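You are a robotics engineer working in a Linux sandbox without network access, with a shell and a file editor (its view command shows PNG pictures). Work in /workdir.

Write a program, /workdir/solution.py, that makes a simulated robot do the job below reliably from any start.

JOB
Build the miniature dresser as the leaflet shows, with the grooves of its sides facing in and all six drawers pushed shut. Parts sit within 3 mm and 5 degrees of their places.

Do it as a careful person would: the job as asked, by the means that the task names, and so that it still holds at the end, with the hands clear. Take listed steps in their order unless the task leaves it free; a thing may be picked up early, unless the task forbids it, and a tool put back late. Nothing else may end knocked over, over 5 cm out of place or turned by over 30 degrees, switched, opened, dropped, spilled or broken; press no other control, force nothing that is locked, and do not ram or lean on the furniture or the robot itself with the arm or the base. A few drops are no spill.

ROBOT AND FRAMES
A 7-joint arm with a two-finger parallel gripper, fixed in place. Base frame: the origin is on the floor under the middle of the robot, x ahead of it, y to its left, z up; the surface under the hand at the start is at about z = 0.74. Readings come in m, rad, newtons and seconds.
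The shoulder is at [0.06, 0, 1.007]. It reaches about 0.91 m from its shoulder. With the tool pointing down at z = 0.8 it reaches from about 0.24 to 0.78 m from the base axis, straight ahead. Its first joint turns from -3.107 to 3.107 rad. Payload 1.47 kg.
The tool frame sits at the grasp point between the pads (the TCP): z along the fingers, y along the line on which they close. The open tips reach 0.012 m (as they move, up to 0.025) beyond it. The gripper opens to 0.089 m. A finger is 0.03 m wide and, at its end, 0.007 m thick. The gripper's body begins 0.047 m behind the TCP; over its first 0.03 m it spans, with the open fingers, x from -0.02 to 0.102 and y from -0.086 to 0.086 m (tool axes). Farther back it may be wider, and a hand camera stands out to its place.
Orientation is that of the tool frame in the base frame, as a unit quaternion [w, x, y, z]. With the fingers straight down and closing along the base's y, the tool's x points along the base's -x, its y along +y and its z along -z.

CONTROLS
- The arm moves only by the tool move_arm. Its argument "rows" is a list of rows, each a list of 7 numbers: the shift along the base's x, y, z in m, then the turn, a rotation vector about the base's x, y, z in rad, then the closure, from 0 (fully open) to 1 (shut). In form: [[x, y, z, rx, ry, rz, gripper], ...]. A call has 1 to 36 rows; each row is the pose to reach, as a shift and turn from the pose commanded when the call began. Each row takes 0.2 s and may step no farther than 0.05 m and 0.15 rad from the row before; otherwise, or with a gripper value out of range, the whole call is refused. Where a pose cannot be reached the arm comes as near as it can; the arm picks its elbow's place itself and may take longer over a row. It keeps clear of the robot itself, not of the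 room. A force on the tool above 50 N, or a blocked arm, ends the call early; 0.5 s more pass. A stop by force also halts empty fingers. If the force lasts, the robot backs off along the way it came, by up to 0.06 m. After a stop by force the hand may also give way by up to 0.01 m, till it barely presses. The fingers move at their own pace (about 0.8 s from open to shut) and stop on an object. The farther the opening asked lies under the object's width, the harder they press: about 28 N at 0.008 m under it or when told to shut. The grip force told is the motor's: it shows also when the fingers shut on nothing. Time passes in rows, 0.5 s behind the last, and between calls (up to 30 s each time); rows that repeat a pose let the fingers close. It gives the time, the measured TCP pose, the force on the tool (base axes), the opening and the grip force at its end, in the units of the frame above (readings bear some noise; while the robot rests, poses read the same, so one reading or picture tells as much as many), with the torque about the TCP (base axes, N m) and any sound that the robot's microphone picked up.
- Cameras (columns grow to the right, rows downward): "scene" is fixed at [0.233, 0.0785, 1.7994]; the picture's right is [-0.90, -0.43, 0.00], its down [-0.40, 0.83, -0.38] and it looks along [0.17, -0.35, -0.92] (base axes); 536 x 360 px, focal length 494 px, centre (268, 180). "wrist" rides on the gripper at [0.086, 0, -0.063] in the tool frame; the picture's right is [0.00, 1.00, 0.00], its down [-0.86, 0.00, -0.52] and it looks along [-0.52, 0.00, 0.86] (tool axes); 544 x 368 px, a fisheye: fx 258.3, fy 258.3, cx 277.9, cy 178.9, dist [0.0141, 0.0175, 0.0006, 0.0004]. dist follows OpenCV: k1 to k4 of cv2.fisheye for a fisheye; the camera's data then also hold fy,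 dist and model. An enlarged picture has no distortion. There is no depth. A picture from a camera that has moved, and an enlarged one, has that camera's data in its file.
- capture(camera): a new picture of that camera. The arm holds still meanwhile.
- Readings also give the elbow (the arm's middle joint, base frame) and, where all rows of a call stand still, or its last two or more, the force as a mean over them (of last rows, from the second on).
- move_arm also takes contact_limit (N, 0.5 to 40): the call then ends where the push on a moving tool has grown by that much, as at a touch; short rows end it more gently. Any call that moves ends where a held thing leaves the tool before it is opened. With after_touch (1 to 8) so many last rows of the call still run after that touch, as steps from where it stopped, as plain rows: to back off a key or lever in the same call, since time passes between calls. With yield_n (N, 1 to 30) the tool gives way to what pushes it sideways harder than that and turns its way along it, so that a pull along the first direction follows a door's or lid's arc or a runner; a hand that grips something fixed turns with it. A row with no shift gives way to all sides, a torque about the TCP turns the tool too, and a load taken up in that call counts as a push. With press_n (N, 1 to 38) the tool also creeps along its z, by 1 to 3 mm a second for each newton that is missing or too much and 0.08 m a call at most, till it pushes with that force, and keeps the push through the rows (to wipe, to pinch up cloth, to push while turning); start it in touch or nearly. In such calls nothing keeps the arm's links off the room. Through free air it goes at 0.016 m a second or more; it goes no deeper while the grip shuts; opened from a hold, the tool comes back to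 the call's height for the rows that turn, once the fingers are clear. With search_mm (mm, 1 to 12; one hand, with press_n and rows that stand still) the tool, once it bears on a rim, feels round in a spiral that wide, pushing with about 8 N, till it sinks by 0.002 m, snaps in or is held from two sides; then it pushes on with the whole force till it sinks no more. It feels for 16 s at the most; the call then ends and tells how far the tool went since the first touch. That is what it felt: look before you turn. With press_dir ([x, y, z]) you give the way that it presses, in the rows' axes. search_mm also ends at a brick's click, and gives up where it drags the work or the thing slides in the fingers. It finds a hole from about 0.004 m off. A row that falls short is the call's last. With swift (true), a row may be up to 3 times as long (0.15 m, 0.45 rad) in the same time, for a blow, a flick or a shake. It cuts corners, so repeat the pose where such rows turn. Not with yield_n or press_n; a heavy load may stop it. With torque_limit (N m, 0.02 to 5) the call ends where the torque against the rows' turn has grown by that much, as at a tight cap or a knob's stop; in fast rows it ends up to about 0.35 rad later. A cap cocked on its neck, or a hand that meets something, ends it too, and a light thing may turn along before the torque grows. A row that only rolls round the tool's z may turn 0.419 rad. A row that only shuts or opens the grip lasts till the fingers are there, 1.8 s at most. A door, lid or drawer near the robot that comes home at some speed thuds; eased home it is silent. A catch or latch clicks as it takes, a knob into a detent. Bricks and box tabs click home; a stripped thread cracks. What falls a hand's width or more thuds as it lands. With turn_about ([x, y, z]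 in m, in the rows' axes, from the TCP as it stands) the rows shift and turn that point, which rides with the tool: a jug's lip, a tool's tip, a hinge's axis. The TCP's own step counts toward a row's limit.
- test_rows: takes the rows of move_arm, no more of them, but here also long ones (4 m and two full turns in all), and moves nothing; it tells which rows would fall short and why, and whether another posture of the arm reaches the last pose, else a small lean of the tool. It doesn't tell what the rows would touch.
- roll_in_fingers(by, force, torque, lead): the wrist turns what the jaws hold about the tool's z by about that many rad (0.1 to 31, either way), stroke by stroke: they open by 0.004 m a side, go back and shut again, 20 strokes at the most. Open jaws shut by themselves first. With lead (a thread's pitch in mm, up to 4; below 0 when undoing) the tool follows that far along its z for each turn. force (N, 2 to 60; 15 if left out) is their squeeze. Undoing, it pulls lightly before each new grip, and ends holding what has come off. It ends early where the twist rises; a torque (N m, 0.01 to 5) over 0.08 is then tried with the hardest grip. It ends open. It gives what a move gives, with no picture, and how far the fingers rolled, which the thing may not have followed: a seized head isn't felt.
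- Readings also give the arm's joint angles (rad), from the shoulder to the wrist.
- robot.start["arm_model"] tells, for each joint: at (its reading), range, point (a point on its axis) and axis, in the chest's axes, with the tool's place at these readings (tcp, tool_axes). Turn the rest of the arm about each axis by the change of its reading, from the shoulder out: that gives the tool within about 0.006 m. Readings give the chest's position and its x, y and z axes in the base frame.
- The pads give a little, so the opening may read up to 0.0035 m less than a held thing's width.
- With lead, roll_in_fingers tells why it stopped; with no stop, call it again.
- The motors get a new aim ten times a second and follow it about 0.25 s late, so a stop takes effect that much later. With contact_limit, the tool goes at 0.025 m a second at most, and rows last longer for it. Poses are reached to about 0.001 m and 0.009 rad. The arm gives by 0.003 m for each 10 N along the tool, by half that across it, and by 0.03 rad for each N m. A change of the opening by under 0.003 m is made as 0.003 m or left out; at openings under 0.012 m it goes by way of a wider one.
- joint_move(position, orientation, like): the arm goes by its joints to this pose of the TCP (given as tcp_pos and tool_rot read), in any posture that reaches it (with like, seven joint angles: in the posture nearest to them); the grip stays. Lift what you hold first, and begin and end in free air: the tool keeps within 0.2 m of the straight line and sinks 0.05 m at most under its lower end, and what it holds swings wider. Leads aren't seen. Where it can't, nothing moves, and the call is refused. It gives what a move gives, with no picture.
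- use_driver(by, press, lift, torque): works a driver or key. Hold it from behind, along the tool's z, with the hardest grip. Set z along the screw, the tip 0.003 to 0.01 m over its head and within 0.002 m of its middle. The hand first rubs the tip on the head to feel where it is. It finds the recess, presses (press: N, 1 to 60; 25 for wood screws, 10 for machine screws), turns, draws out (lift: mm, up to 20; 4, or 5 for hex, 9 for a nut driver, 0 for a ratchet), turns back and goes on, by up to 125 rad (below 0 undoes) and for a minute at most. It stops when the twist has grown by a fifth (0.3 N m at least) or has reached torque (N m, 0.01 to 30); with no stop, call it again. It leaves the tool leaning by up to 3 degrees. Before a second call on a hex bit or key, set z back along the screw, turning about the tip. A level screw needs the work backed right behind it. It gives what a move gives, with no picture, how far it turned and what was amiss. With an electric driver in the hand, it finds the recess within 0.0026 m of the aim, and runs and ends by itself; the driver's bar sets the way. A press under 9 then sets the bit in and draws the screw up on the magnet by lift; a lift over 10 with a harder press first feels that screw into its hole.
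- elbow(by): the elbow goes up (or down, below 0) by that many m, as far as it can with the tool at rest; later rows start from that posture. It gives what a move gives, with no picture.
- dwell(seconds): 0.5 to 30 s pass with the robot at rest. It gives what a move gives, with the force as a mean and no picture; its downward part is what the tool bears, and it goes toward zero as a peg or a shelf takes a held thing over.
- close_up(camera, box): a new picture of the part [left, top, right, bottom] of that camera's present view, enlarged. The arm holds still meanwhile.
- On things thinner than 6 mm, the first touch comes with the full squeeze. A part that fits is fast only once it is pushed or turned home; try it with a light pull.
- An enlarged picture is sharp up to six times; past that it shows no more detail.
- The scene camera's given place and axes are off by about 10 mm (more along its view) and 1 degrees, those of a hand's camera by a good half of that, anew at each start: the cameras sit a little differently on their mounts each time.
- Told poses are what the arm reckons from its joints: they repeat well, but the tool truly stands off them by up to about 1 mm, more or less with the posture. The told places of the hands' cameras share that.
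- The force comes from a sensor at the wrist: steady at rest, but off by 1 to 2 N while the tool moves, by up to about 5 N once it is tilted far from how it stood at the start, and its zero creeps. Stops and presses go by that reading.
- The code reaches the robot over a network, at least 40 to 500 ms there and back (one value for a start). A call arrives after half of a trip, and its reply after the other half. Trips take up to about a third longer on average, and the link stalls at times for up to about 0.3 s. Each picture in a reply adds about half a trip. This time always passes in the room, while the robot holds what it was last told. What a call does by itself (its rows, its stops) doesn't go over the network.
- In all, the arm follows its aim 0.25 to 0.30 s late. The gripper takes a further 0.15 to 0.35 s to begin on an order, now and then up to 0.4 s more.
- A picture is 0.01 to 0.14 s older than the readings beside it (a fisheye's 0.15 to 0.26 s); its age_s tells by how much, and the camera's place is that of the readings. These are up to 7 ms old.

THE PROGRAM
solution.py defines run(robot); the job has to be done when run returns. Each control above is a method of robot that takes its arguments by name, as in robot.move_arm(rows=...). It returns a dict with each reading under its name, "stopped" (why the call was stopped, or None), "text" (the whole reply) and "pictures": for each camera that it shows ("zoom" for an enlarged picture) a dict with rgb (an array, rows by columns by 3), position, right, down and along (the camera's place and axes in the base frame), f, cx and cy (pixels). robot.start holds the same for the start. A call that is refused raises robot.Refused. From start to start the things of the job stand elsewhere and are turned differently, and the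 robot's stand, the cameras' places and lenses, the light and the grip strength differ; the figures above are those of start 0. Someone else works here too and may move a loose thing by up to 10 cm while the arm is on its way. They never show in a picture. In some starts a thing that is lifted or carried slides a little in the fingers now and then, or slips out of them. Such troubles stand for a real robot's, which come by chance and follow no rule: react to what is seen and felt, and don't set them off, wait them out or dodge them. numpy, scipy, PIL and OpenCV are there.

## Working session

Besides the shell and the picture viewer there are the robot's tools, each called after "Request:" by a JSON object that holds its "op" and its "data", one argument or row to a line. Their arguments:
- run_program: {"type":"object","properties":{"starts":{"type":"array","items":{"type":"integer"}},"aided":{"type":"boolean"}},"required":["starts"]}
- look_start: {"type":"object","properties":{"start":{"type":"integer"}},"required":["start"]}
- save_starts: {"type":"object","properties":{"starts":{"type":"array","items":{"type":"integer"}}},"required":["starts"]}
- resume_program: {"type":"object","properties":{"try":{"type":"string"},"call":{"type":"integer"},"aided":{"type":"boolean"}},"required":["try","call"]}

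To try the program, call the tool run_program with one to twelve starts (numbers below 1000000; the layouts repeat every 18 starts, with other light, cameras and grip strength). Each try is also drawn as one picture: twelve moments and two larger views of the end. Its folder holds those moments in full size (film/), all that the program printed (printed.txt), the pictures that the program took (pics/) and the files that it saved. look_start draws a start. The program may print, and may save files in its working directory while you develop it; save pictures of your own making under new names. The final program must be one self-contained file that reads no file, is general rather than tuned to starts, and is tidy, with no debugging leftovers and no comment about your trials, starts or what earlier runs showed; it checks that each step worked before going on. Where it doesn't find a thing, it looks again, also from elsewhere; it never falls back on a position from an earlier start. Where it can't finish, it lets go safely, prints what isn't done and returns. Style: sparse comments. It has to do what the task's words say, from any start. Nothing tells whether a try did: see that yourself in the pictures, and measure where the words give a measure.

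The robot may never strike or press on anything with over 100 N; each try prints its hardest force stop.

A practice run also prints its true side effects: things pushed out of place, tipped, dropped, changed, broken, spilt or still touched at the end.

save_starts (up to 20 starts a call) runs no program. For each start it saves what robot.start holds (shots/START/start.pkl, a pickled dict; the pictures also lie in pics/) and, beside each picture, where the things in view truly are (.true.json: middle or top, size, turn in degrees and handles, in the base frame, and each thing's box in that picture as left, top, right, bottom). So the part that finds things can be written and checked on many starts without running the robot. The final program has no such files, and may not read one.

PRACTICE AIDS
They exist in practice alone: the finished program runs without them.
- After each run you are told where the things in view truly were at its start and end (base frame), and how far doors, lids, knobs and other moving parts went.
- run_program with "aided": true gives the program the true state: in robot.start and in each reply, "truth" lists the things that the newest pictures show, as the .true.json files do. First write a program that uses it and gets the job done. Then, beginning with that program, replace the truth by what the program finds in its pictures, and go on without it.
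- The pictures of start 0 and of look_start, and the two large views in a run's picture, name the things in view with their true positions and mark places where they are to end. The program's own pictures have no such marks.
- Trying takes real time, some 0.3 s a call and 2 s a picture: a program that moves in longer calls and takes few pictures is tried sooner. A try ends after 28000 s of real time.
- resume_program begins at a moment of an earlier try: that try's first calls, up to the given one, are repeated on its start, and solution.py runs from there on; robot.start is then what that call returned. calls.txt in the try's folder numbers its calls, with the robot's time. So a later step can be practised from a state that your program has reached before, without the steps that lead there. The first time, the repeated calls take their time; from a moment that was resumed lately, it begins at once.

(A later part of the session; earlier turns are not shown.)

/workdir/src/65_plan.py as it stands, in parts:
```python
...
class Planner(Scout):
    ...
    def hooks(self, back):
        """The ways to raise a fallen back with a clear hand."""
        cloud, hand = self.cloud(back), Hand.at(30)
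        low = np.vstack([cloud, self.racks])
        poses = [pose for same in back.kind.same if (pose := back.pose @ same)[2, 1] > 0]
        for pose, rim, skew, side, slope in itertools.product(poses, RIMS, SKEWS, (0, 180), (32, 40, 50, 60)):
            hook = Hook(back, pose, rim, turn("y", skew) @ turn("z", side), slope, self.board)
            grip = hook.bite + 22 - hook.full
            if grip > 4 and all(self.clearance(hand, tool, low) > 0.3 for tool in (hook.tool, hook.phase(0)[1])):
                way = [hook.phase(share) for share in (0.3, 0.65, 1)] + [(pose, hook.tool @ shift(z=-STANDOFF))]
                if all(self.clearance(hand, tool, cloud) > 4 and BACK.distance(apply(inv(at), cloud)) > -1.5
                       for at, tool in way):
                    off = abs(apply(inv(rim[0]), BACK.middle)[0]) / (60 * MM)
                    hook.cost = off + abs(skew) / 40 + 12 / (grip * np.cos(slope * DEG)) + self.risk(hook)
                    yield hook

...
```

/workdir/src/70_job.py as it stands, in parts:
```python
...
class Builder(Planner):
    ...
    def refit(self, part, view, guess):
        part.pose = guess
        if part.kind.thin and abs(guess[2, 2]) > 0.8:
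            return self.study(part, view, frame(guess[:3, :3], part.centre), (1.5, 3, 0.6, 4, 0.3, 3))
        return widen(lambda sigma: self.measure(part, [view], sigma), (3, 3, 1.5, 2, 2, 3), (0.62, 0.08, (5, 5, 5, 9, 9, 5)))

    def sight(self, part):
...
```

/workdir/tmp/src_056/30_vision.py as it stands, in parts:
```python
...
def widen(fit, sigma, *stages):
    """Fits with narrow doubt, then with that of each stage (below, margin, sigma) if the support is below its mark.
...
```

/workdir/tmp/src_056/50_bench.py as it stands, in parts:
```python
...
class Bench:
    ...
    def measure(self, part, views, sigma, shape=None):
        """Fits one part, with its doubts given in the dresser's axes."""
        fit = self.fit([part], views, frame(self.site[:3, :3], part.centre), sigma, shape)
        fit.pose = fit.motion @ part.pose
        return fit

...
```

```bash
cd /workdir; cat src/50_bench.py src/60_scout.py
```

```text
# ---------------------------------------------------------------- what stands where

class Bench:
    """The known parts, with clearance checks, routes and measurements.

    `home` is the dresser's frame as it was first found, and stays with the board. The base is loose, so `site`
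    follows it.
    """

    def __init__(self, robot):
        self.robot, self.arm = robot, Arm(robot)
        self.home, self.base, self.parts = np.eye(4), Part(KINDS["base"], np.eye(4)), []
        self.held, self.hold, self.racks, self.stands = None, np.eye(4), np.zeros((0, 3)), []
        self.floor, self.board_hue, self.leaflet = TABLE, None, leaflet(-330, 330, 105)
        self.failed, self.setbacks, self.dice = [], 0, np.random.default_rng(0)

    @property
    def site(self):
        return self.base.pose

    @property
    def board(self):
        return self.home[2, 3] + BOARD * MM

    @property
    def built(self):
        return [self.base] + [p for p in self.parts if p.slot]

    @property
    def loose(self):
        return [p for p in self.parts if not p.slot and p is not self.held]

    def cloud(self, *skip):
        """Points on everything that the hand may meet."""
        sheet = np.linspace(*self.leaflet.edges.swapaxes(0, 1), 40).reshape(-1, 3)
        return np.vstack([apply(self.home, sheet)] + [apply(p.pose, p.kind.bulk.skin) for p in [self.base] + self.parts
                                                      if p is not self.held and p not in skip])

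    def clearance(self, body, pose, cloud):
        corners = apply(inv(self.home) @ pose, body.corners)
        return min(body.distance(apply(inv(pose), cloud)), corners[:, 2].min() / MM - self.floor,
                   DECK.depth(corners).min() / MM, self.leaflet.depth(corners).min() / MM)

    def free(self, tool, cloud):
        """Clearance (mm) of the hand as it is now, and of what it holds, with the tool at this pose."""
        least = self.clearance(Hand.at(self.arm.opening), tool, cloud)
        return min(least, self.clearance(self.held.kind.bulk, tool @ self.hold, cloud)) if self.held else least

    # ------------------------------------------------------------ routes

    def perch(self, tool, joints, height, cloud):
        """A roomy pose at this height, over the given one or beside it, with a free way to it and its posture."""
        rise = max(0.0, self.home[2, 3] + height * MM - tool[2, 3])
        inward = np.r_[(self.arm.chain.shoulder - tool[:3, 3])[:2], 0]
        least, best, most = min(self.free(tool, cloud), 6) - 0.5, None, 0
        for pull in sorted({0, 30 * MM, 0.3 * rise, 0.6 * rise, rise, -0.4 * rise}, key=lambda p: (p < 0, p)):
            high = frame(pos=pull * inward / norm(inward) + [0, 0, rise]) @ tool
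            room = self.free(high, cloud)
            posture = self.arm.chain.solve(high, joints) if room > most else None
            if posture is not None and apart(posture, joints) < 1.2 and all(
                    self.free(between(tool, high, s), cloud) > least for s in np.linspace(0.2, 0.95, 9) ** 2):
                best, most = (high, posture), room + 3
            if most > 28:
                break
        return best

    def route(self, goal, joints, cloud):
        """The lowest roomy way between two perches, else the least tight: its share of the room wanted, its poses
        and its last posture."""
        arm, best = self.arm, (0, None, None)
        for height in (50, 80, 120, 160, 200, 215, 230, 260, 300, 340, 380):
            first = self.perch(arm.aim, arm.joints, height, cloud)
            second = first and self.perch(goal, joints, height, cloud)
            if second:
                way = [first[0], *arm.chain.sweep(first[1], second[1]), second[0]]
                slack = min(self.free(pose, cloud) / (12 + 50 * s * (1 - s))
                            for pose, s in zip(way, np.linspace(0, 1, len(way))))
                best = max(best, (slack, way, second[1]), key=lambda r: r[0])
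                if slack > 1:
                    break
        return best

    def repose(self, joints, cloud):
        """Takes up the planned posture if the arm has strayed from it, high enough for the hand's swing."""
        arm, low = self.arm, self.arm.aim
        swing = arm.chain.line(arm.joints, joints, np.linspace(0, 1, 9))
        for rise in (0, 40, 80, 130) if np.abs(joints - arm.joints).max() > 0.3 else ():
            up = shift(z=rise)
            if min(self.free(up @ pose, cloud) for pose in swing) > 18 and arm.chain.solve(up @ low, joints) is not None:
                if rise:
                    arm.go(up @ low)
                arm.repose(joints)
                if rise:
                    arm.go(low)
                return

    def travel(self, goal, joints, least=0.45):
        """Rises as far as needed, swings over, and comes down to the goal."""
        arm, cloud = self.arm, self.cloud()
        if apart(joints, arm.joints) > 0.35 or any(
                self.free(between(arm.aim, goal, s), cloud) < 8 for s in np.linspace(0, 1, 8)):
            slack, way, posture = self.route(goal, joints, cloud)
            if slack < least:
                raise Trouble("there is no free way")
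            if not arm.move((way[0], 30), *((pose, 48 if slack > 1 else 14) for pose in way)):
                raise Trouble(f"the arm was stopped on its way ({arm.stopped or 'out of reach'})")
            self.repose(posture, cloud)
        if not np.allclose(arm.aim, goal):
            arm.go(goal)

    def vantage(self, point, distance, side, lean):
        """The tool's pose from which the camera looks at the point from this far."""
        rot = (self.home @ turn("z", side) @ DOWN @ turn("y", -lean))[:3, :3]
        return frame(rot, point - rot @ (CAMERA @ shift(z=distance))[:3, 3])

    def posture(self, goal):
        found = self.arm.chain.postures(goal)
        return min(found, key=lambda q: 4 * abs(q[2]) + np.abs(q - self.arm.joints).max()) if found else None

    def visit(self, goals):
        """Goes to the first of these poses that can be reached in free air."""
        cloud = self.cloud()
        for goal in goals:
            joints = self.posture(goal) if self.free(goal, cloud) > 15 else None
            if joints is not None and abs(joints[2]) < 0.5 and 0.8 < joints[3] < 2.8:
                try:
                    self.travel(goal, joints, 0.8)
                    return True
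                except Trouble:
                    pass
        return False

    def overlook(self, point, distance):
        """Brings the camera over a point, as upright as the reach allows and with little turning."""
        goals = [(tilt, self.vantage(point, distance, side, tilt - 31))
                 for tilt in (0, 10, 20, 30, 42) for side in range(0, 360, 30)]
        goals.sort(key=lambda g: 5 * g[0] + gap(self.arm.aim, g[1])[1])
        return self.visit(goal for _, goal in goals)

    # ------------------------------------------------------------ measurements

    def covers(self, view, part):
        """The bodies that may hide this part in the view."""
        camera, eye, found = inv(view.pose), view.pose[:3, 3], []
        ray = part.centre - eye
        for other in ([] if part.kind is self.base.kind else [self.base]) + self.parts:
            share = np.clip((other.centre - eye) @ ray / (ray @ ray), 0, 1)
            if other is not part and (norm(eye + share * ray - other.centre)
                                      < other.kind.bulk.radius + share * part.kind.bulk.radius):
                found.append((other.kind.bulk, camera @ other.pose))
        if view.tool is not None:
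            found.append((Hand.at(view.opening).shown, camera @ view.tool))
        return found

    def fit(self, parts, views, pivot, sigma, shape=None):
        """Fits these parts, as one rigid group, to the views; `motion` is how far they were off."""
        sigma = np.r_[spread(*sigma), [0.7 * MM] * 2 * len(views) * (len(views) > 1)]
        sights = [(view, shape or part.kind.bulk,
                   lambda d, k=6 + 2 * i, a=inv(view.pose) @ pivot, b=inv(pivot) @ part.pose:
                   frame(pos=np.r_[d[k:k + 2], 0, 0, 0][:3]) @ a @ twist(d) @ b,
                   self.covers(view, part)) for i, view in enumerate(views) for part in parts]
        fit = Fit(sights, sigma)
        fit.motion = pivot @ twist(fit.d) @ inv(pivot)
        return fit

    def measure(self, part, views, sigma, shape=None):
        """Fits one part, with its doubts given in the dresser's axes."""
        fit = self.fit([part], views, frame(self.site[:3, :3], part.centre), sigma, shape)
        fit.pose = fit.motion @ part.pose
        return fit

    def study(self, part, view, pivot, sigma):
        """Fits one part to a view from the hand.

        Of a thin part that is seen edge on, the long edges fix its plane, and the short ones its place within that.
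        """
        was, within = part.pose, np.array([True, False, True, False, True, False])
        if part.kind.thin and abs(was[:3, 1] @ pivot[:3, 1]) > 0.7:
            part.pose = self.fit([part], [view], pivot, np.where(within, 0.1, sigma)).motion @ was
            fit = self.fit([part], [view], pivot, np.where(within, sigma, 0.1), part.kind.shape.stressed(0.1, 3, 0.1))
        else:
            fit = self.fit([part], [view], pivot, sigma)
        fit.pose, part.pose = fit.motion @ part.pose, was
        return fit

    def calibrate(self):
        """Looks at the base from all round, to learn its pose and how the camera truly sits on the hand."""
        views, seen = [], []
        for side, lean in ((90, -28), (45, 12), (0, -25), (-45, 12), (-90, -28), (-135, -10), (135, -10), (180, -28)):
            if len(views) < 5 and self.visit([self.vantage(self.home[:3, 3], 240, side, lean)]):
                view = self.arm.look_at(self.base.corners, 20)
                fit = self.measure(self.base, [view], (7, 7, 5, 1, 1, 1.5))
                if fit.support > 0.55:
                    views.append(view)
                    seen.append(apply(inv(view.pose) @ fit.pose, BASE.corners))
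                    self.home = self.base.pose = level(between(self.home, fit.pose, 1 / len(views)))
        if len(views) < 3:
            raise Trouble("the base can't be seen well")
        home = self.home
        sigma = np.concatenate([spread(10, 10, 10, 0.1, 0.1, 3), spread(6, 6, 6, 0.7, 0.7, 0.7)]
                               + [spread(0.25, 0.25, 0.25, 0.04, 0.04, 0.04)] * len(views))
        sights = [(view, BASE, lambda d, v=view, k=12 + 6 * i:
                   inv(v.mounted(twist(d[6:12] + d[k:k + 6]))) @ home @ twist(d[:6]), self.covers(view, self.base))
                  for i, view in enumerate(views)]

        def misses(x):
            pixels = [v.pixels(apply(pose(x * sigma), BASE.corners)) - v.pixels(corners)
                      for (v, _, pose, _), corners in zip(sights, seen)]
            return np.r_[np.ravel(pixels), x]

        fit = Fit(sights, sigma, least_squares(misses, 0 * sigma).x * sigma, search=False)
        self.home = self.base.pose = home @ twist(fit.d[:6])
        self.arm.mount = twist(fit.d[6:12])

    def follow(self, place):
        """Slides the dresser, with all that is fitted to it, over the board to this pose."""
        moved = level(inv(self.site) @ place)
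        moved[2, 3] = 0
        motion = self.site @ moved @ inv(self.site)
        for part in self.built:
            part.pose = motion @ part.pose

    def match(self, view, slot):
        """Fits the dresser's carcass, as far as it stood before this slot's turn, to a view."""
        parts = [p for p in self.built if not p.slot or not (p.slot.slides or p.slot is slot)]
        pivot = self.site @ slot.at(slot.stroke / 2)
        fit = widen(lambda sigma: self.fit(parts, [view], pivot, sigma),
                    (1.5, 1.5, 0.5, 0.1, 0.1, 0.6), (0.62, 0.04, (6, 6, 0.5, 0.1, 0.1, 3)))
        fit.pose = fit.motion @ self.site
        return fit


# ---------------------------------------------------------------- looking for the parts

class Scout(Bench):
    """Finds the base and the loose parts."""

    STATIONS = ([(x, 5) for x in (-340, -155, 30, 215, 400)] + [(x, -150) for x in (400, 215, 30, -155, -340)],
                [(x, y) for x, y in zip(np.linspace(-420, 460, 12), itertools.cycle((40, -190)))])

    def find_base(self):
        arm, template = self.arm, Template(BASE, UPRIGHT)
        room, start = shift(z=WORKTOP - TABLE), arm.pose
        self.floor = min(275, (start[2, 3] - room[2, 3]) / MM - 45)
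        views = [View(self.robot.start["pictures"]["scene"]), arm.view(self.robot.start["pictures"]["wrist"])]
        shoulder, (x, y, _) = frame(pos=arm.chain.shoulder), start[:3, 3] - arm.chain.shoulder
        for heading in (0, 40, -40, 75, -75, 0):
            guesses = [g for v in views for g in Chart([v], room, ((-300, 860), (-860, 860)), 4).find(template, 2)]
            for score, pose in sorted(guesses, key=lambda g: -g[0])[:3]:
                self.home = self.base.pose = pose
                if score > 0.28 and self.overlook(pose[:3, 3], 420) and self.confirm_base(template):
                    self.floor = ABOVE_ALL
                    return
            self.visit([shoulder @ turn("z", heading - np.arctan2(y, x) / DEG) @ inv(shoulder) @ start])
            views = [View(self.robot.capture(camera="scene")["pictures"]["scene"]), arm.look()]
        raise Trouble("the dresser's base wasn't found")

    def confirm_base(self, template):
        view = self.arm.look_at(self.base.corners, 50)
        pose = Chart([view], self.home, ((-160, 160), (-160, 160))).find(template, 1)[0][1]
        # The guess may be off by the width of a mortise.
        guesses = [Part(self.base.kind, pose @ shift(x) @ turn("z", angle)) for x in (0, -9, 9) for angle in (0, 180)]
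        best = max((self.measure(guess, [view], (3, 3, 8, 0.5, 0.5, 1.5)) for guess in guesses), key=lambda f: f.support)
        if best.support > 0.65:
            self.home = self.base.pose = level(best.pose)
        return best.support > 0.65

    def find_dresser(self, slot):
        """Looks for the dresser round its last place, in case it has been pushed away."""
        if not self.overlook(self.base.centre, 380):
            return
        view, was = self.arm.look_at(self.base.corners, 120), self.site
        topped = any(p.kind.name == "top" for p in self.built)
        template = Template(TOP, UPRIGHT, HEIGHT - BOARD) if topped else Template(BASE, UPRIGHT)
        fits = []
        for pose in [was] + [pose for _, pose in Chart([view], was, ((-130, 130), (-130, 130))).find(template, 3)]:
            self.follow(pose if pose[:3, 0] @ was[:3, 0] > 0 else pose @ turn("z", 180))
            fits.append(self.match(view, slot))
        best = max(fits, key=lambda f: f.support)
        self.follow(best.pose if best.support > 0.5 else was)

    def survey(self, spots):
        views = []
        for x, y in spots:
            if self.overlook(apply(self.home, np.array([x, y, BOARD]) * MM), 310):
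                if self.arm.opening < 85:
                    self.arm.grip(89)
                views.append(self.arm.look())
        return views

    def get_bearings(self, views):
        """Learns the board's hue in this light, and where the foot of the leaflet's white sheet stands."""
        board = np.random.default_rng(0).uniform(DECK.points.min(axis=0), DECK.points.max(axis=0), (500, 3))
        board[:, 2] = BOARD * MM
        self.board_hue = np.median(self.hues(self.base, board, views), axis=0)
        x, y = np.meshgrid(np.arange(-400, 400, 4.0), np.arange(100, 170, 2.0))
        points, votes = apply(self.home, np.stack([x, y, 0 * x + TABLE], axis=-1).reshape(-1, 3) * MM), 0
        for view in views:
            pixels = view.project(points).reshape(*x.shape, 2)
            _, green, blue = np.moveaxis(view.sample(pixels) + 4, -1, 0)
            white = (np.log(green / blue) < self.board_hue[1] - 0.12) & (green > 45)
            votes = votes + view.within(pixels) * np.where(white, 1, -1)
        columns = (votes > 0).sum(axis=0) > 1
        xs, feet = x[0, columns], y[(votes > 0).argmax(axis=0)[columns], 0]
        if len(xs) > 80:
            slope, foot = theilslopes(feet, xs, method="joint")[:2]
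            xs = xs[np.abs(feet - foot - slope * xs) < 5]
            if np.ptp(xs) > 400:
                self.leaflet = leaflet(xs[0] - 10, xs[-1] + 10, (foot + slope * xs).min() - 4)

    # ------------------------------------------------------------ judging a guess

    def hidden(self, part, eye, pose=None):
        """The share of a part that the others hide from the eye, where it lies or at this pose."""
        points = apply(part.pose if pose is None else pose, part.kind.shape.skin[::7])
        hidden = np.zeros(len(points), bool)
        for other in [self.base] + self.parts:
            if other is not part and norm(other.centre - points.mean(axis=0)) < 0.2:
                back = inv(other.pose)
                hidden |= other.kind.shape.hides(apply(back, eye), apply(back, points))
        return hidden.mean()

    def showing(self, part, views, share=0.5):
        """The views that take in this share of a part, and in which little stands before it."""
        return [v for v in views
                if v.within(v.project(part.corners)).mean() > share and self.hidden(part, v.pose[:3, 3]) < 0.6]

    def hues(self, part, points, views):
        """The hues that the views show at these points of a part."""
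        colours = [np.zeros((0, 3))]
        for view in views:
            seen = apply(inv(view.pose) @ part.pose, points)
            pixels = view.pixels(seen)
            shown = view.within(pixels)
            for body, pose in self.covers(view, part):
                back = inv(pose)
                shown &= ~body.hides(back[:3, 3], apply(back, seen))
            if shown.any():
                colours.append(view.sample(pixels[shown, None])[:, 0])
        return -np.diff(np.log(np.vstack(colours) + 4), axis=1)

    def likeness(self, part, views):
        """How well the part's picture agrees with its wood, from 0 to 1."""
        middle, doubt = part.kind.wood
        off = (self.hues(part, part.kind.shape.core, views) - self.board_hue - middle) / doubt
        return np.exp(-0.5 * (off ** 2).sum(axis=1)).sum() / max(1, len(off))

    def judge(self, part, views):
        """Fits a guess to the views, allowing for a tilt if need be, and gives its quality.

        The standing back gets an allowance, as its rack hides one of its long edges.
        """
        views = self.showing(part, views)
        if not views:
            return 0.0
        fit = widen(lambda sigma: self.measure(part, views, sigma), (2, 2, 2, 2, 2, 3), (0.65, 0.08, (2, 2, 6, 9, 9, 3)))
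        part.pose = fit.pose
        allowance = 1.18 if part.kind.name == "back" and abs(part.pose[2, 1]) < 0.5 else 1.0
        return allowance * (fit.support + fit.balance) / 2 * min(1.0, 0.5 + self.likeness(part, views))

    @staticmethod
    def underside(pose, views):
        """True if a drawer should show its hollow in this pose, but no view finds a change of shade inside its rim."""
        steps = []
        for view in views:
            eye = apply(inv(pose), view.pose[:3, 3])
            if eye[2] > 0.45 * norm(eye):
                shades = np.log(view.sample(view.project(apply(pose, RIM)).reshape(-1, 2, 2)).mean(axis=2) + 4)
                steps.append(np.abs(np.diff(shades)).mean())
        return max(steps, default=1) < 0.18

    def identify(self, part, views, margin=0.0):
        """Makes the part whichever of its look-alikes the views bear out best. True if it stays as it was."""
        kind, pose, options = part.kind, part.pose, []
        for part.kind, turned in itertools.product(kind.twins, kind.turns):
            part.pose = pose @ turned
            fit = self.measure(part, views, (1.2, 1.2, 1.2, 1.5, 1.5, 1.5))
            unchanged = part.kind is kind and any(np.allclose(turned, same) for same in kind.same)
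            refuted = kind.name == "drawer" and self.underside(fit.pose, views)
            options.append((fit.evidence + margin * unchanged - 100 * refuted, unchanged, part.kind, fit.pose))
        _, unchanged, part.kind, part.pose = max(options, key=lambda o: o[0])
        return unchanged

    def inspect(self, part, views, doubtful):
        """Adds the views that a guess lacks: both faces of what stands on edge, a closer one of what is in doubt."""
        thin = part.pose[:3, np.argmin(part.kind.shape.high - part.kind.shape.low)]
        for normal in (thin, -thin) if abs(thin[2]) < 0.5 else ():
            rays = [v.pose[:3, 3] - part.centre for v in self.showing(part, views, 0.9)]
            if not any(0.28 < normal @ ray / norm(ray) < 0.7 for ray in rays):
                x, y, _ = normal @ self.home[:3, :3]
                if self.visit(self.vantage(part.centre, 280, np.arctan2(x, -y) / DEG + swing, tilt - 31)
                              for tilt in (26, 18) for swing in (20, -20, 45, -45)):
                    views.append(self.arm.look_at(part.corners, 50))
        if doubtful and self.overlook(part.centre, 260):
            views.append(self.arm.look_at(part.corners, 25))

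    # ------------------------------------------------------------ searching

    def lacking(self, kind):
        return sum(p.kind is kind for p in self.parts) < kind.count

    def overlaps(self, part):
        core = apply(part.pose, part.kind.shape.core)
        return any(np.mean([s.depth(apply(inv(other.pose), core)) < 1.2 * MM for s in other.kind.shape.solids], axis=1)
                   .sum() > 0.2 for other in [self.base] + self.parts if norm(other.centre - part.centre) < 0.1)

    def search(self, views, area):
        """Adds the parts that are lacking, as far as the views show them in the area."""
        chart, guesses = Chart(views, self.home, area, 2.5), []
        # A doubtful guess at a part's usual rest has to wait, and compete with those at its other rests.
        for rests, least in ((slice(0, 1), 0.56), (slice(1, None), 0.38)):
            fresh = [Part(kind, pose) for kind in KINDS.values() if self.lacking(kind)
                     for rest in kind.rests[rests] for _, pose in chart.find(Template(kind.bulk, *rest), 20)]
            guesses += [(self.judge(part, views), part) for part in fresh
                        if not self.overlaps(part) and self.likeness(part, views) > 0.3]
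            for quality, part in sorted(guesses, key=lambda g: -g[0]):
                if quality < least or self.overlaps(part) or not any(map(self.lacking, part.kind.twins)):
                    continue
                self.inspect(part, views, quality < 0.56)
                self.identify(part, self.showing(part, views))
                if self.lacking(part.kind) and self.judge(part, views) > 0.47:
                    self.parts.append(part)

    def review(self, count, centre=None):
        """Looks round a place, then everywhere, until it is known where so many parts lie."""
        self.floor, rounds = ABOVE_ALL, list(self.STATIONS)
        if centre is not None:
            x, y, _ = apply(inv(self.home), centre) / MM
            rounds.insert(0, [(x - 65, y + 40), (x + 65, y + 40), (x, y - 70)])
            rounds = [np.clip(spots + self.dice.normal(0, 12, np.shape(spots)), (-440, -210), (480, 50))
                      for spots in rounds]
        for spots in rounds:
            views = self.survey(spots)
            if not views:
                continue
            if self.board_hue is None:
                self.get_bearings(views)
            for part in self.loose:
                if self.showing(part, views, 0.95) and self.judge(part, views) < 0.45:
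                    self.parts.remove(part)
            low, high = np.clip([np.min(spots, axis=0) - 150, np.max(spots, axis=0) + 150], (-560, -270), (580, 150))
            self.search(views, list(zip(low, high)))
            if len(self.parts) >= count:
                break
        self.floor = TABLE

    def note_racks(self):
        """Racks stay behind where the parts were found: blocks beside those that stand, strips under the others."""
        for part in self.parts:
            shape, points = part.kind.shape, apply(part.pose, part.kind.shape.skin)
            thin = part.pose[:3, np.argmin(shape.high - shape.low)]
            if part.kind.name in ("top", "shelf"):
                self.racks = np.vstack([self.racks, points * [1, 1, 0] + [0, 0, self.board]])
            elif part.kind.name != "drawer":
                feet = points[points[:, 2] < self.board + 12 * MM]
                self.racks = np.vstack([self.racks, *(feet + d * MM * thin for d in (-7, 0, 7))])
```

```bash
cd /workdir; awk 'length>123{print FILENAME": "FNR": "length}' src/*.py; python3 - <<'E'
import sys
sys.path.insert(0,'/workdir')
from tmp.sub import sub
sub('src/70_job.py','''        return widen(lambda sigma: self.measure(part, [view], sigma), (3, 3, 1.5, 2, 2, 3), (0.62, 0.08, (5, 5, 5, 9, 9, 5)))''','''        return widen(lambda sigma: self.measure(part, [view], sigma),
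                     (3, 3, 1.5, 2, 2, 3), (0.62, 0.08, (5, 5, 5, 9, 9, 5)))''')
sub('src/65_plan.py','(32, 40, 50, 60)','(28, 33, 40, 48)')
E
./mk.sh; cat dev/wrap.py | head -120
```

```text
src/70_job.py: 17: 125
2141 solution.py


# ---- development only
import time, pickle, os, traceback, builtins
np.set_printoptions(precision=2, suppress=True, linewidth=250)
RESUME = None; LOG = []; SPY = [None]; COUNT = [0]; FITS = {}; MARKS = {}; SAVE = [True]
def log(*a):
    if SPY[0] is None: return
    with open('log.txt', 'a') as f: builtins.print(*a, file=f)
def print(*a, **k):
    builtins.print(f'@{SPY[0].n}' if SPY[0] else '', *a, **k); log('!!', *a)
class Spy:
    def __init__(self, robot):
        self.r, self.start, self.Refused, self.n, self.truth = robot, robot.start, robot.Refused, 0, robot.start.get('truth')
        self.pics, self.clock = 0, 0
    def __getattr__(self, name):
        f = getattr(self.r, name)
        def call(**k):
            r = f(**k); self.n += 1; self.clock = r.get('clock', self.clock)
            if r.get('truth') is not None and r.get('pictures'): self.truth = r['truth']
            if r.get('pictures'):
                self.pics += 1
                for p in r['pictures'].values(): p['index'] = self.pics
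            if 'tcp_pos' in r and (name != 'dwell' or r['stopped']):
                log(f"  [{self.n}] {name} rows={len(k.get('rows', []))} lim={k.get('contact_limit')} t={r['clock']:.1f} p={np.array(r['tcp_pos'])*1000} F={np.array(r['wrist_force'])} w={r['gripper_width']*1000:.1f} q={np.array(r['joint angles'])} {('STOP ' + r['stopped']) if r['stopped'] else ''}")
            if 'tcp_pos' in r:
                extra = [l for l in r['text'].splitlines() if l.split(':')[0] not in r]
                if extra: log('       TEXT', extra)
            return r
        return call
def overlay(fit, tag):
    ims = {}
    for (view, shape, seen, covers), t in zip(fit.sights, getattr(fit, 'traces', [])):
        im = ims.setdefault(id(view), np.ascontiguousarray(view.rgb[..., ::-1]))
        for p in view.pixels(apply(seen(fit.d), t.points)):
            cv2.circle(im, tuple(np.int32(p * 16)), 14, (0, 255, 0), -1, cv2.LINE_AA, 4)
    for k, im in enumerate(ims.values()):
        cv2.putText(im, f'{tag} {fit.support:.2f}', (4, 530), 0, 0.6, (0, 255, 255), 2)
        cv2.imwrite(f'fit_{COUNT[0]:03d}_{k}.jpg', im, [1, 80])
_fit = Bench.fit
def fit_logged(self, parts, views, pivot, sigma, shape=None):
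    f = _fit(self, parts, views, pivot, sigma, shape)
    if not SAVE[0] or SPY[0] is None: return f
    COUNT[0] += 1
    tag = parts[0].kind.name + ('+' if len(parts) > 1 else '') + (' held' if parts[0] is self.held else '')
    log(f"  fit {COUNT[0]} @{SPY[0].n} {tag}: d={f.d[:3]/MM}{f.d[3:6]/DEG} sup={f.support:.2f} bal={f.balance:.2f} ev={f.evidence:.0f} n={f.count}")
    overlay(f, tag)
    FITS[COUNT[0]] = dict(world=world(self), parts=[([self.base] + self.parts).index(p) if p in [self.base] + self.parts else (p.kind.name, p.pose) for p in parts],
                          views=[(v.index, v.tool, v.opening, v.pose) for v in views], pivot=pivot, sigma=sigma, shape=next((n for n in ('bulk', 'front') if shape is getattr(parts[0].kind, n)), None), d=f.d)
    return f
Bench.fit = fit_logged
def world(b):
    return dict(home=b.home, site=b.site, done=[SLOTS.index(s) for s in b.done], mount=b.arm.mount, hold=b.hold, held=b.parts.index(b.held) if b.held in b.parts else None, hue=b.board_hue, racks=b.racks, stands=[(s.kind.name, s.pose) for s in b.stands], leaflet=b.leaflet.points / MM,
                parts=[(p.kind.name, p.pose, SLOTS.index(p.slot) if p.slot else None) for p in b.parts], closure=b.arm.closure, aim=b.arm.aim)
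def restore(b, w):
    b.home, b.arm.mount, b.hold, b.parts, b.board_hue, b.racks = w['home'], w['mount'], w['hold'], [], w['hue'], w['racks'] if 'racks' in w else np.vstack(w['holders'] or [np.zeros((0, 3))])
    b.place = b.base.pose = w.get('site', w['home'])
    b.done = {SLOTS[k] for k in w.get('done', [s for _, _, s in w['parts'] if s is not None])}
    for name, pose, slot in w['parts']:
        b.parts.append(Part(KINDS[name], pose)); b.parts[-1].slot = None if slot is None else SLOTS[slot]
    p = w['leaflet']; b.leaflet = leaflet(p[:, 0].min(), p[:, 0].max(), p[:, 1].min())
    b.stands = [Part(KINDS[n], p) for n, p in w.get('stands', ())]
    if 'stands' not in w and w.get('first'):
        b.stands = [Part(KINDS[n], p) for n, p, _ in w['first'] if n in RACKED]
        now, b.parts, b.racks = b.parts, [Part(KINDS[n], p) for n, p, _ in w['first']], np.zeros((0, 3)); b.note_racks(); b.parts = now
    b.held = None if w['held'] is None else b.parts[w['held']]
    b.arm.closure, b.arm.aim = w['closure'], w['aim']
_vi = View.__init__
def view_init(self, picture, *a, **k):
    _vi(self, picture, *a, **k); self.index = picture.get('index', 0)
View.__init__ = view_init
def brief(b, p):
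    m = inv(b.home) @ p.pose; return f'{p.kind.name}{np.round(apply(m, p.kind.shape.middle) / MM)}{np.round(rotvec(m) / DEG)}'
def traced(cls, name, before=None, after=None, quiet=False):
    f = getattr(cls, name)
    def g(self, *a, **k):
        if SPY[0] is None: return f(self, *a, **k)
        if before: before(self, *a, **k)
        old = SAVE[0]; SAVE[0] = old and not quiet
        try: r = f(self, *a, **k)
        finally: SAVE[0] = old
        if after: after(self, r, *a, **k)
        return r
    setattr(cls, name, g)
def dump(): pickle.dump(dict(fits=FITS, marks=MARKS, reviews=REVIEWS), open('log.pkl', 'wb'))
REVIEWS = []
def mark(b, slot):
    MARKS[SPY[0].n] = world(b); log(f'== {slot.name} mark {SPY[0].n} t={SPY[0].clock:.0f}')
traced(Builder, 'step', before=mark)
traced(Builder, "drag", before=lambda b, p, w, g: log("!! drag", brief(b, p.part), brief(b, Part(p.part.kind, g))))
traced(Builder, "approach", before=lambda b, p: log('  take', brief(b, p.part), f'cost {p.cost:.2f} room {p.room} g', np.round(p.grasp.pose[:3, 3] / MM), np.round(p.grasp.pose[:3, 2], 2), p.joints))
traced(Builder, 'make_room', before=lambda b, s: log('!! make room', s.name))
traced(Builder, 'set_down', before=lambda b, p, *a, **k: log('  set down', (inv(b.home) @ p)[:3, 3] / MM))
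traced(Builder, 'push_in', after=lambda b, r, s, stop: log(f'  pushed in: out {r:.2f} stop {stop}'))
traced(Builder, 'examine', after=lambda b, r, p: log(f'  EXAMINED {p.slot.name} out {r[0]:.1f} {r[1]} site', (inv(b.home) @ b.site)[:2, 3] / MM, f'{rotvec(inv(b.home) @ b.site)[2] / DEG:.1f}'))
traced(Builder, 'slid', quiet=True, after=lambda b, r, v, h: log(f'  slid? sup {r.support:.2f} ev {r.evidence:.0f}', (apply(inv(v.tool) @ r.pose, b.held.kind.shape.middle) - apply(h, b.held.kind.shape.middle)) / MM))
traced(Builder, 'gauge', after=lambda b, r, s, **k: log(f'  gauge {r} {b.standing(s).min():.1f} {b.standing(s).max():.1f}'))
traced(Builder, 'back_out', before=lambda b, s, c: log('!! back out', s.name, c))
traced(Bench, 'route', after=lambda b, r, *a: log(f'  route slack {r[0]:.2f} z {(r[1][0][2, 3] - b.home[2, 3]) / MM if r[1] else 0:.0f}'))
traced(Scout, 'judge', quiet=True, after=lambda b, r, p, v: r > 0.38 and log(f'    judge {brief(b, p)} {r:.2f} views {len(b.showing(p, v))} like {b.likeness(p, v):.2f}'))
traced(Scout, 'identify', quiet=True, after=lambda b, r, p, v, *a: log(f'    identify {brief(b, p)} same={r}'))
traced(Scout, 'search', before=lambda b, v, a: REVIEWS.append(dict(world=world(b), area=a)),
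       after=lambda b, r, v, a: (REVIEWS[-1].update(views=[(x.index, x.tool, x.opening, x.pose) for x in v], after=world(b)), log('  FOUND', len(b.parts), *(brief(b, p) for p in b.loose))))
traced(Scout, 'get_bearings', after=lambda b, r, v: log('  bearings', b.board_hue, b.leaflet.points.min(axis=0) / MM, b.leaflet.points.max(axis=0) / MM))
traced(Bench, 'calibrate', after=lambda b, f: log('  calib', b.arm.mount[:3, 3] / MM, rotvec(b.arm.mount) / DEG, b.home[:3, 3] / MM, rotvec(b.home) / DEG))
traced(Arm, 'repose', before=lambda a, j: np.abs(j - a.joints).max() > 0.3 and log('   planned', j))
traced(Arm, 'move', after=lambda a, r, *l, **k: r and (gap(a.aim, a.pose)[0] > 1.3 or gap(a.aim, a.pose)[1] > 0.7) and log('   OFF', (a.pose - a.aim)[:3, 3] / MM, gap(a.aim, a.pose)[1]))
def true_pose(t):
    name = t['name'].split()[-1]; P = frame(pos=t['centre']) @ turn('z', t['yaw'])
    if name == 'back': P = P @ turn('x', 3)
    return Part(KINDS[name], P @ frame(pos=-KINDS[name].bulk.middle))
def from_truth(b, truth):
    for t in truth:
        p = true_pose(t)
        if all(norm(p.centre - q.centre) > 0.02 for q in b.parts): b.parts.append(p)
def base_from_truth(truth):
    for name, off in (('dresser top', (175, 155)), ('gallery rail', (335, 137)), ('dresser divider', (215, 52))):
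        for t in truth:
            if t['name'] == name: return frame(pos=(*t['centre'][:2], 0.769)) @ turn('z', t['yaw']) @ shift(*off)
_run = run
```

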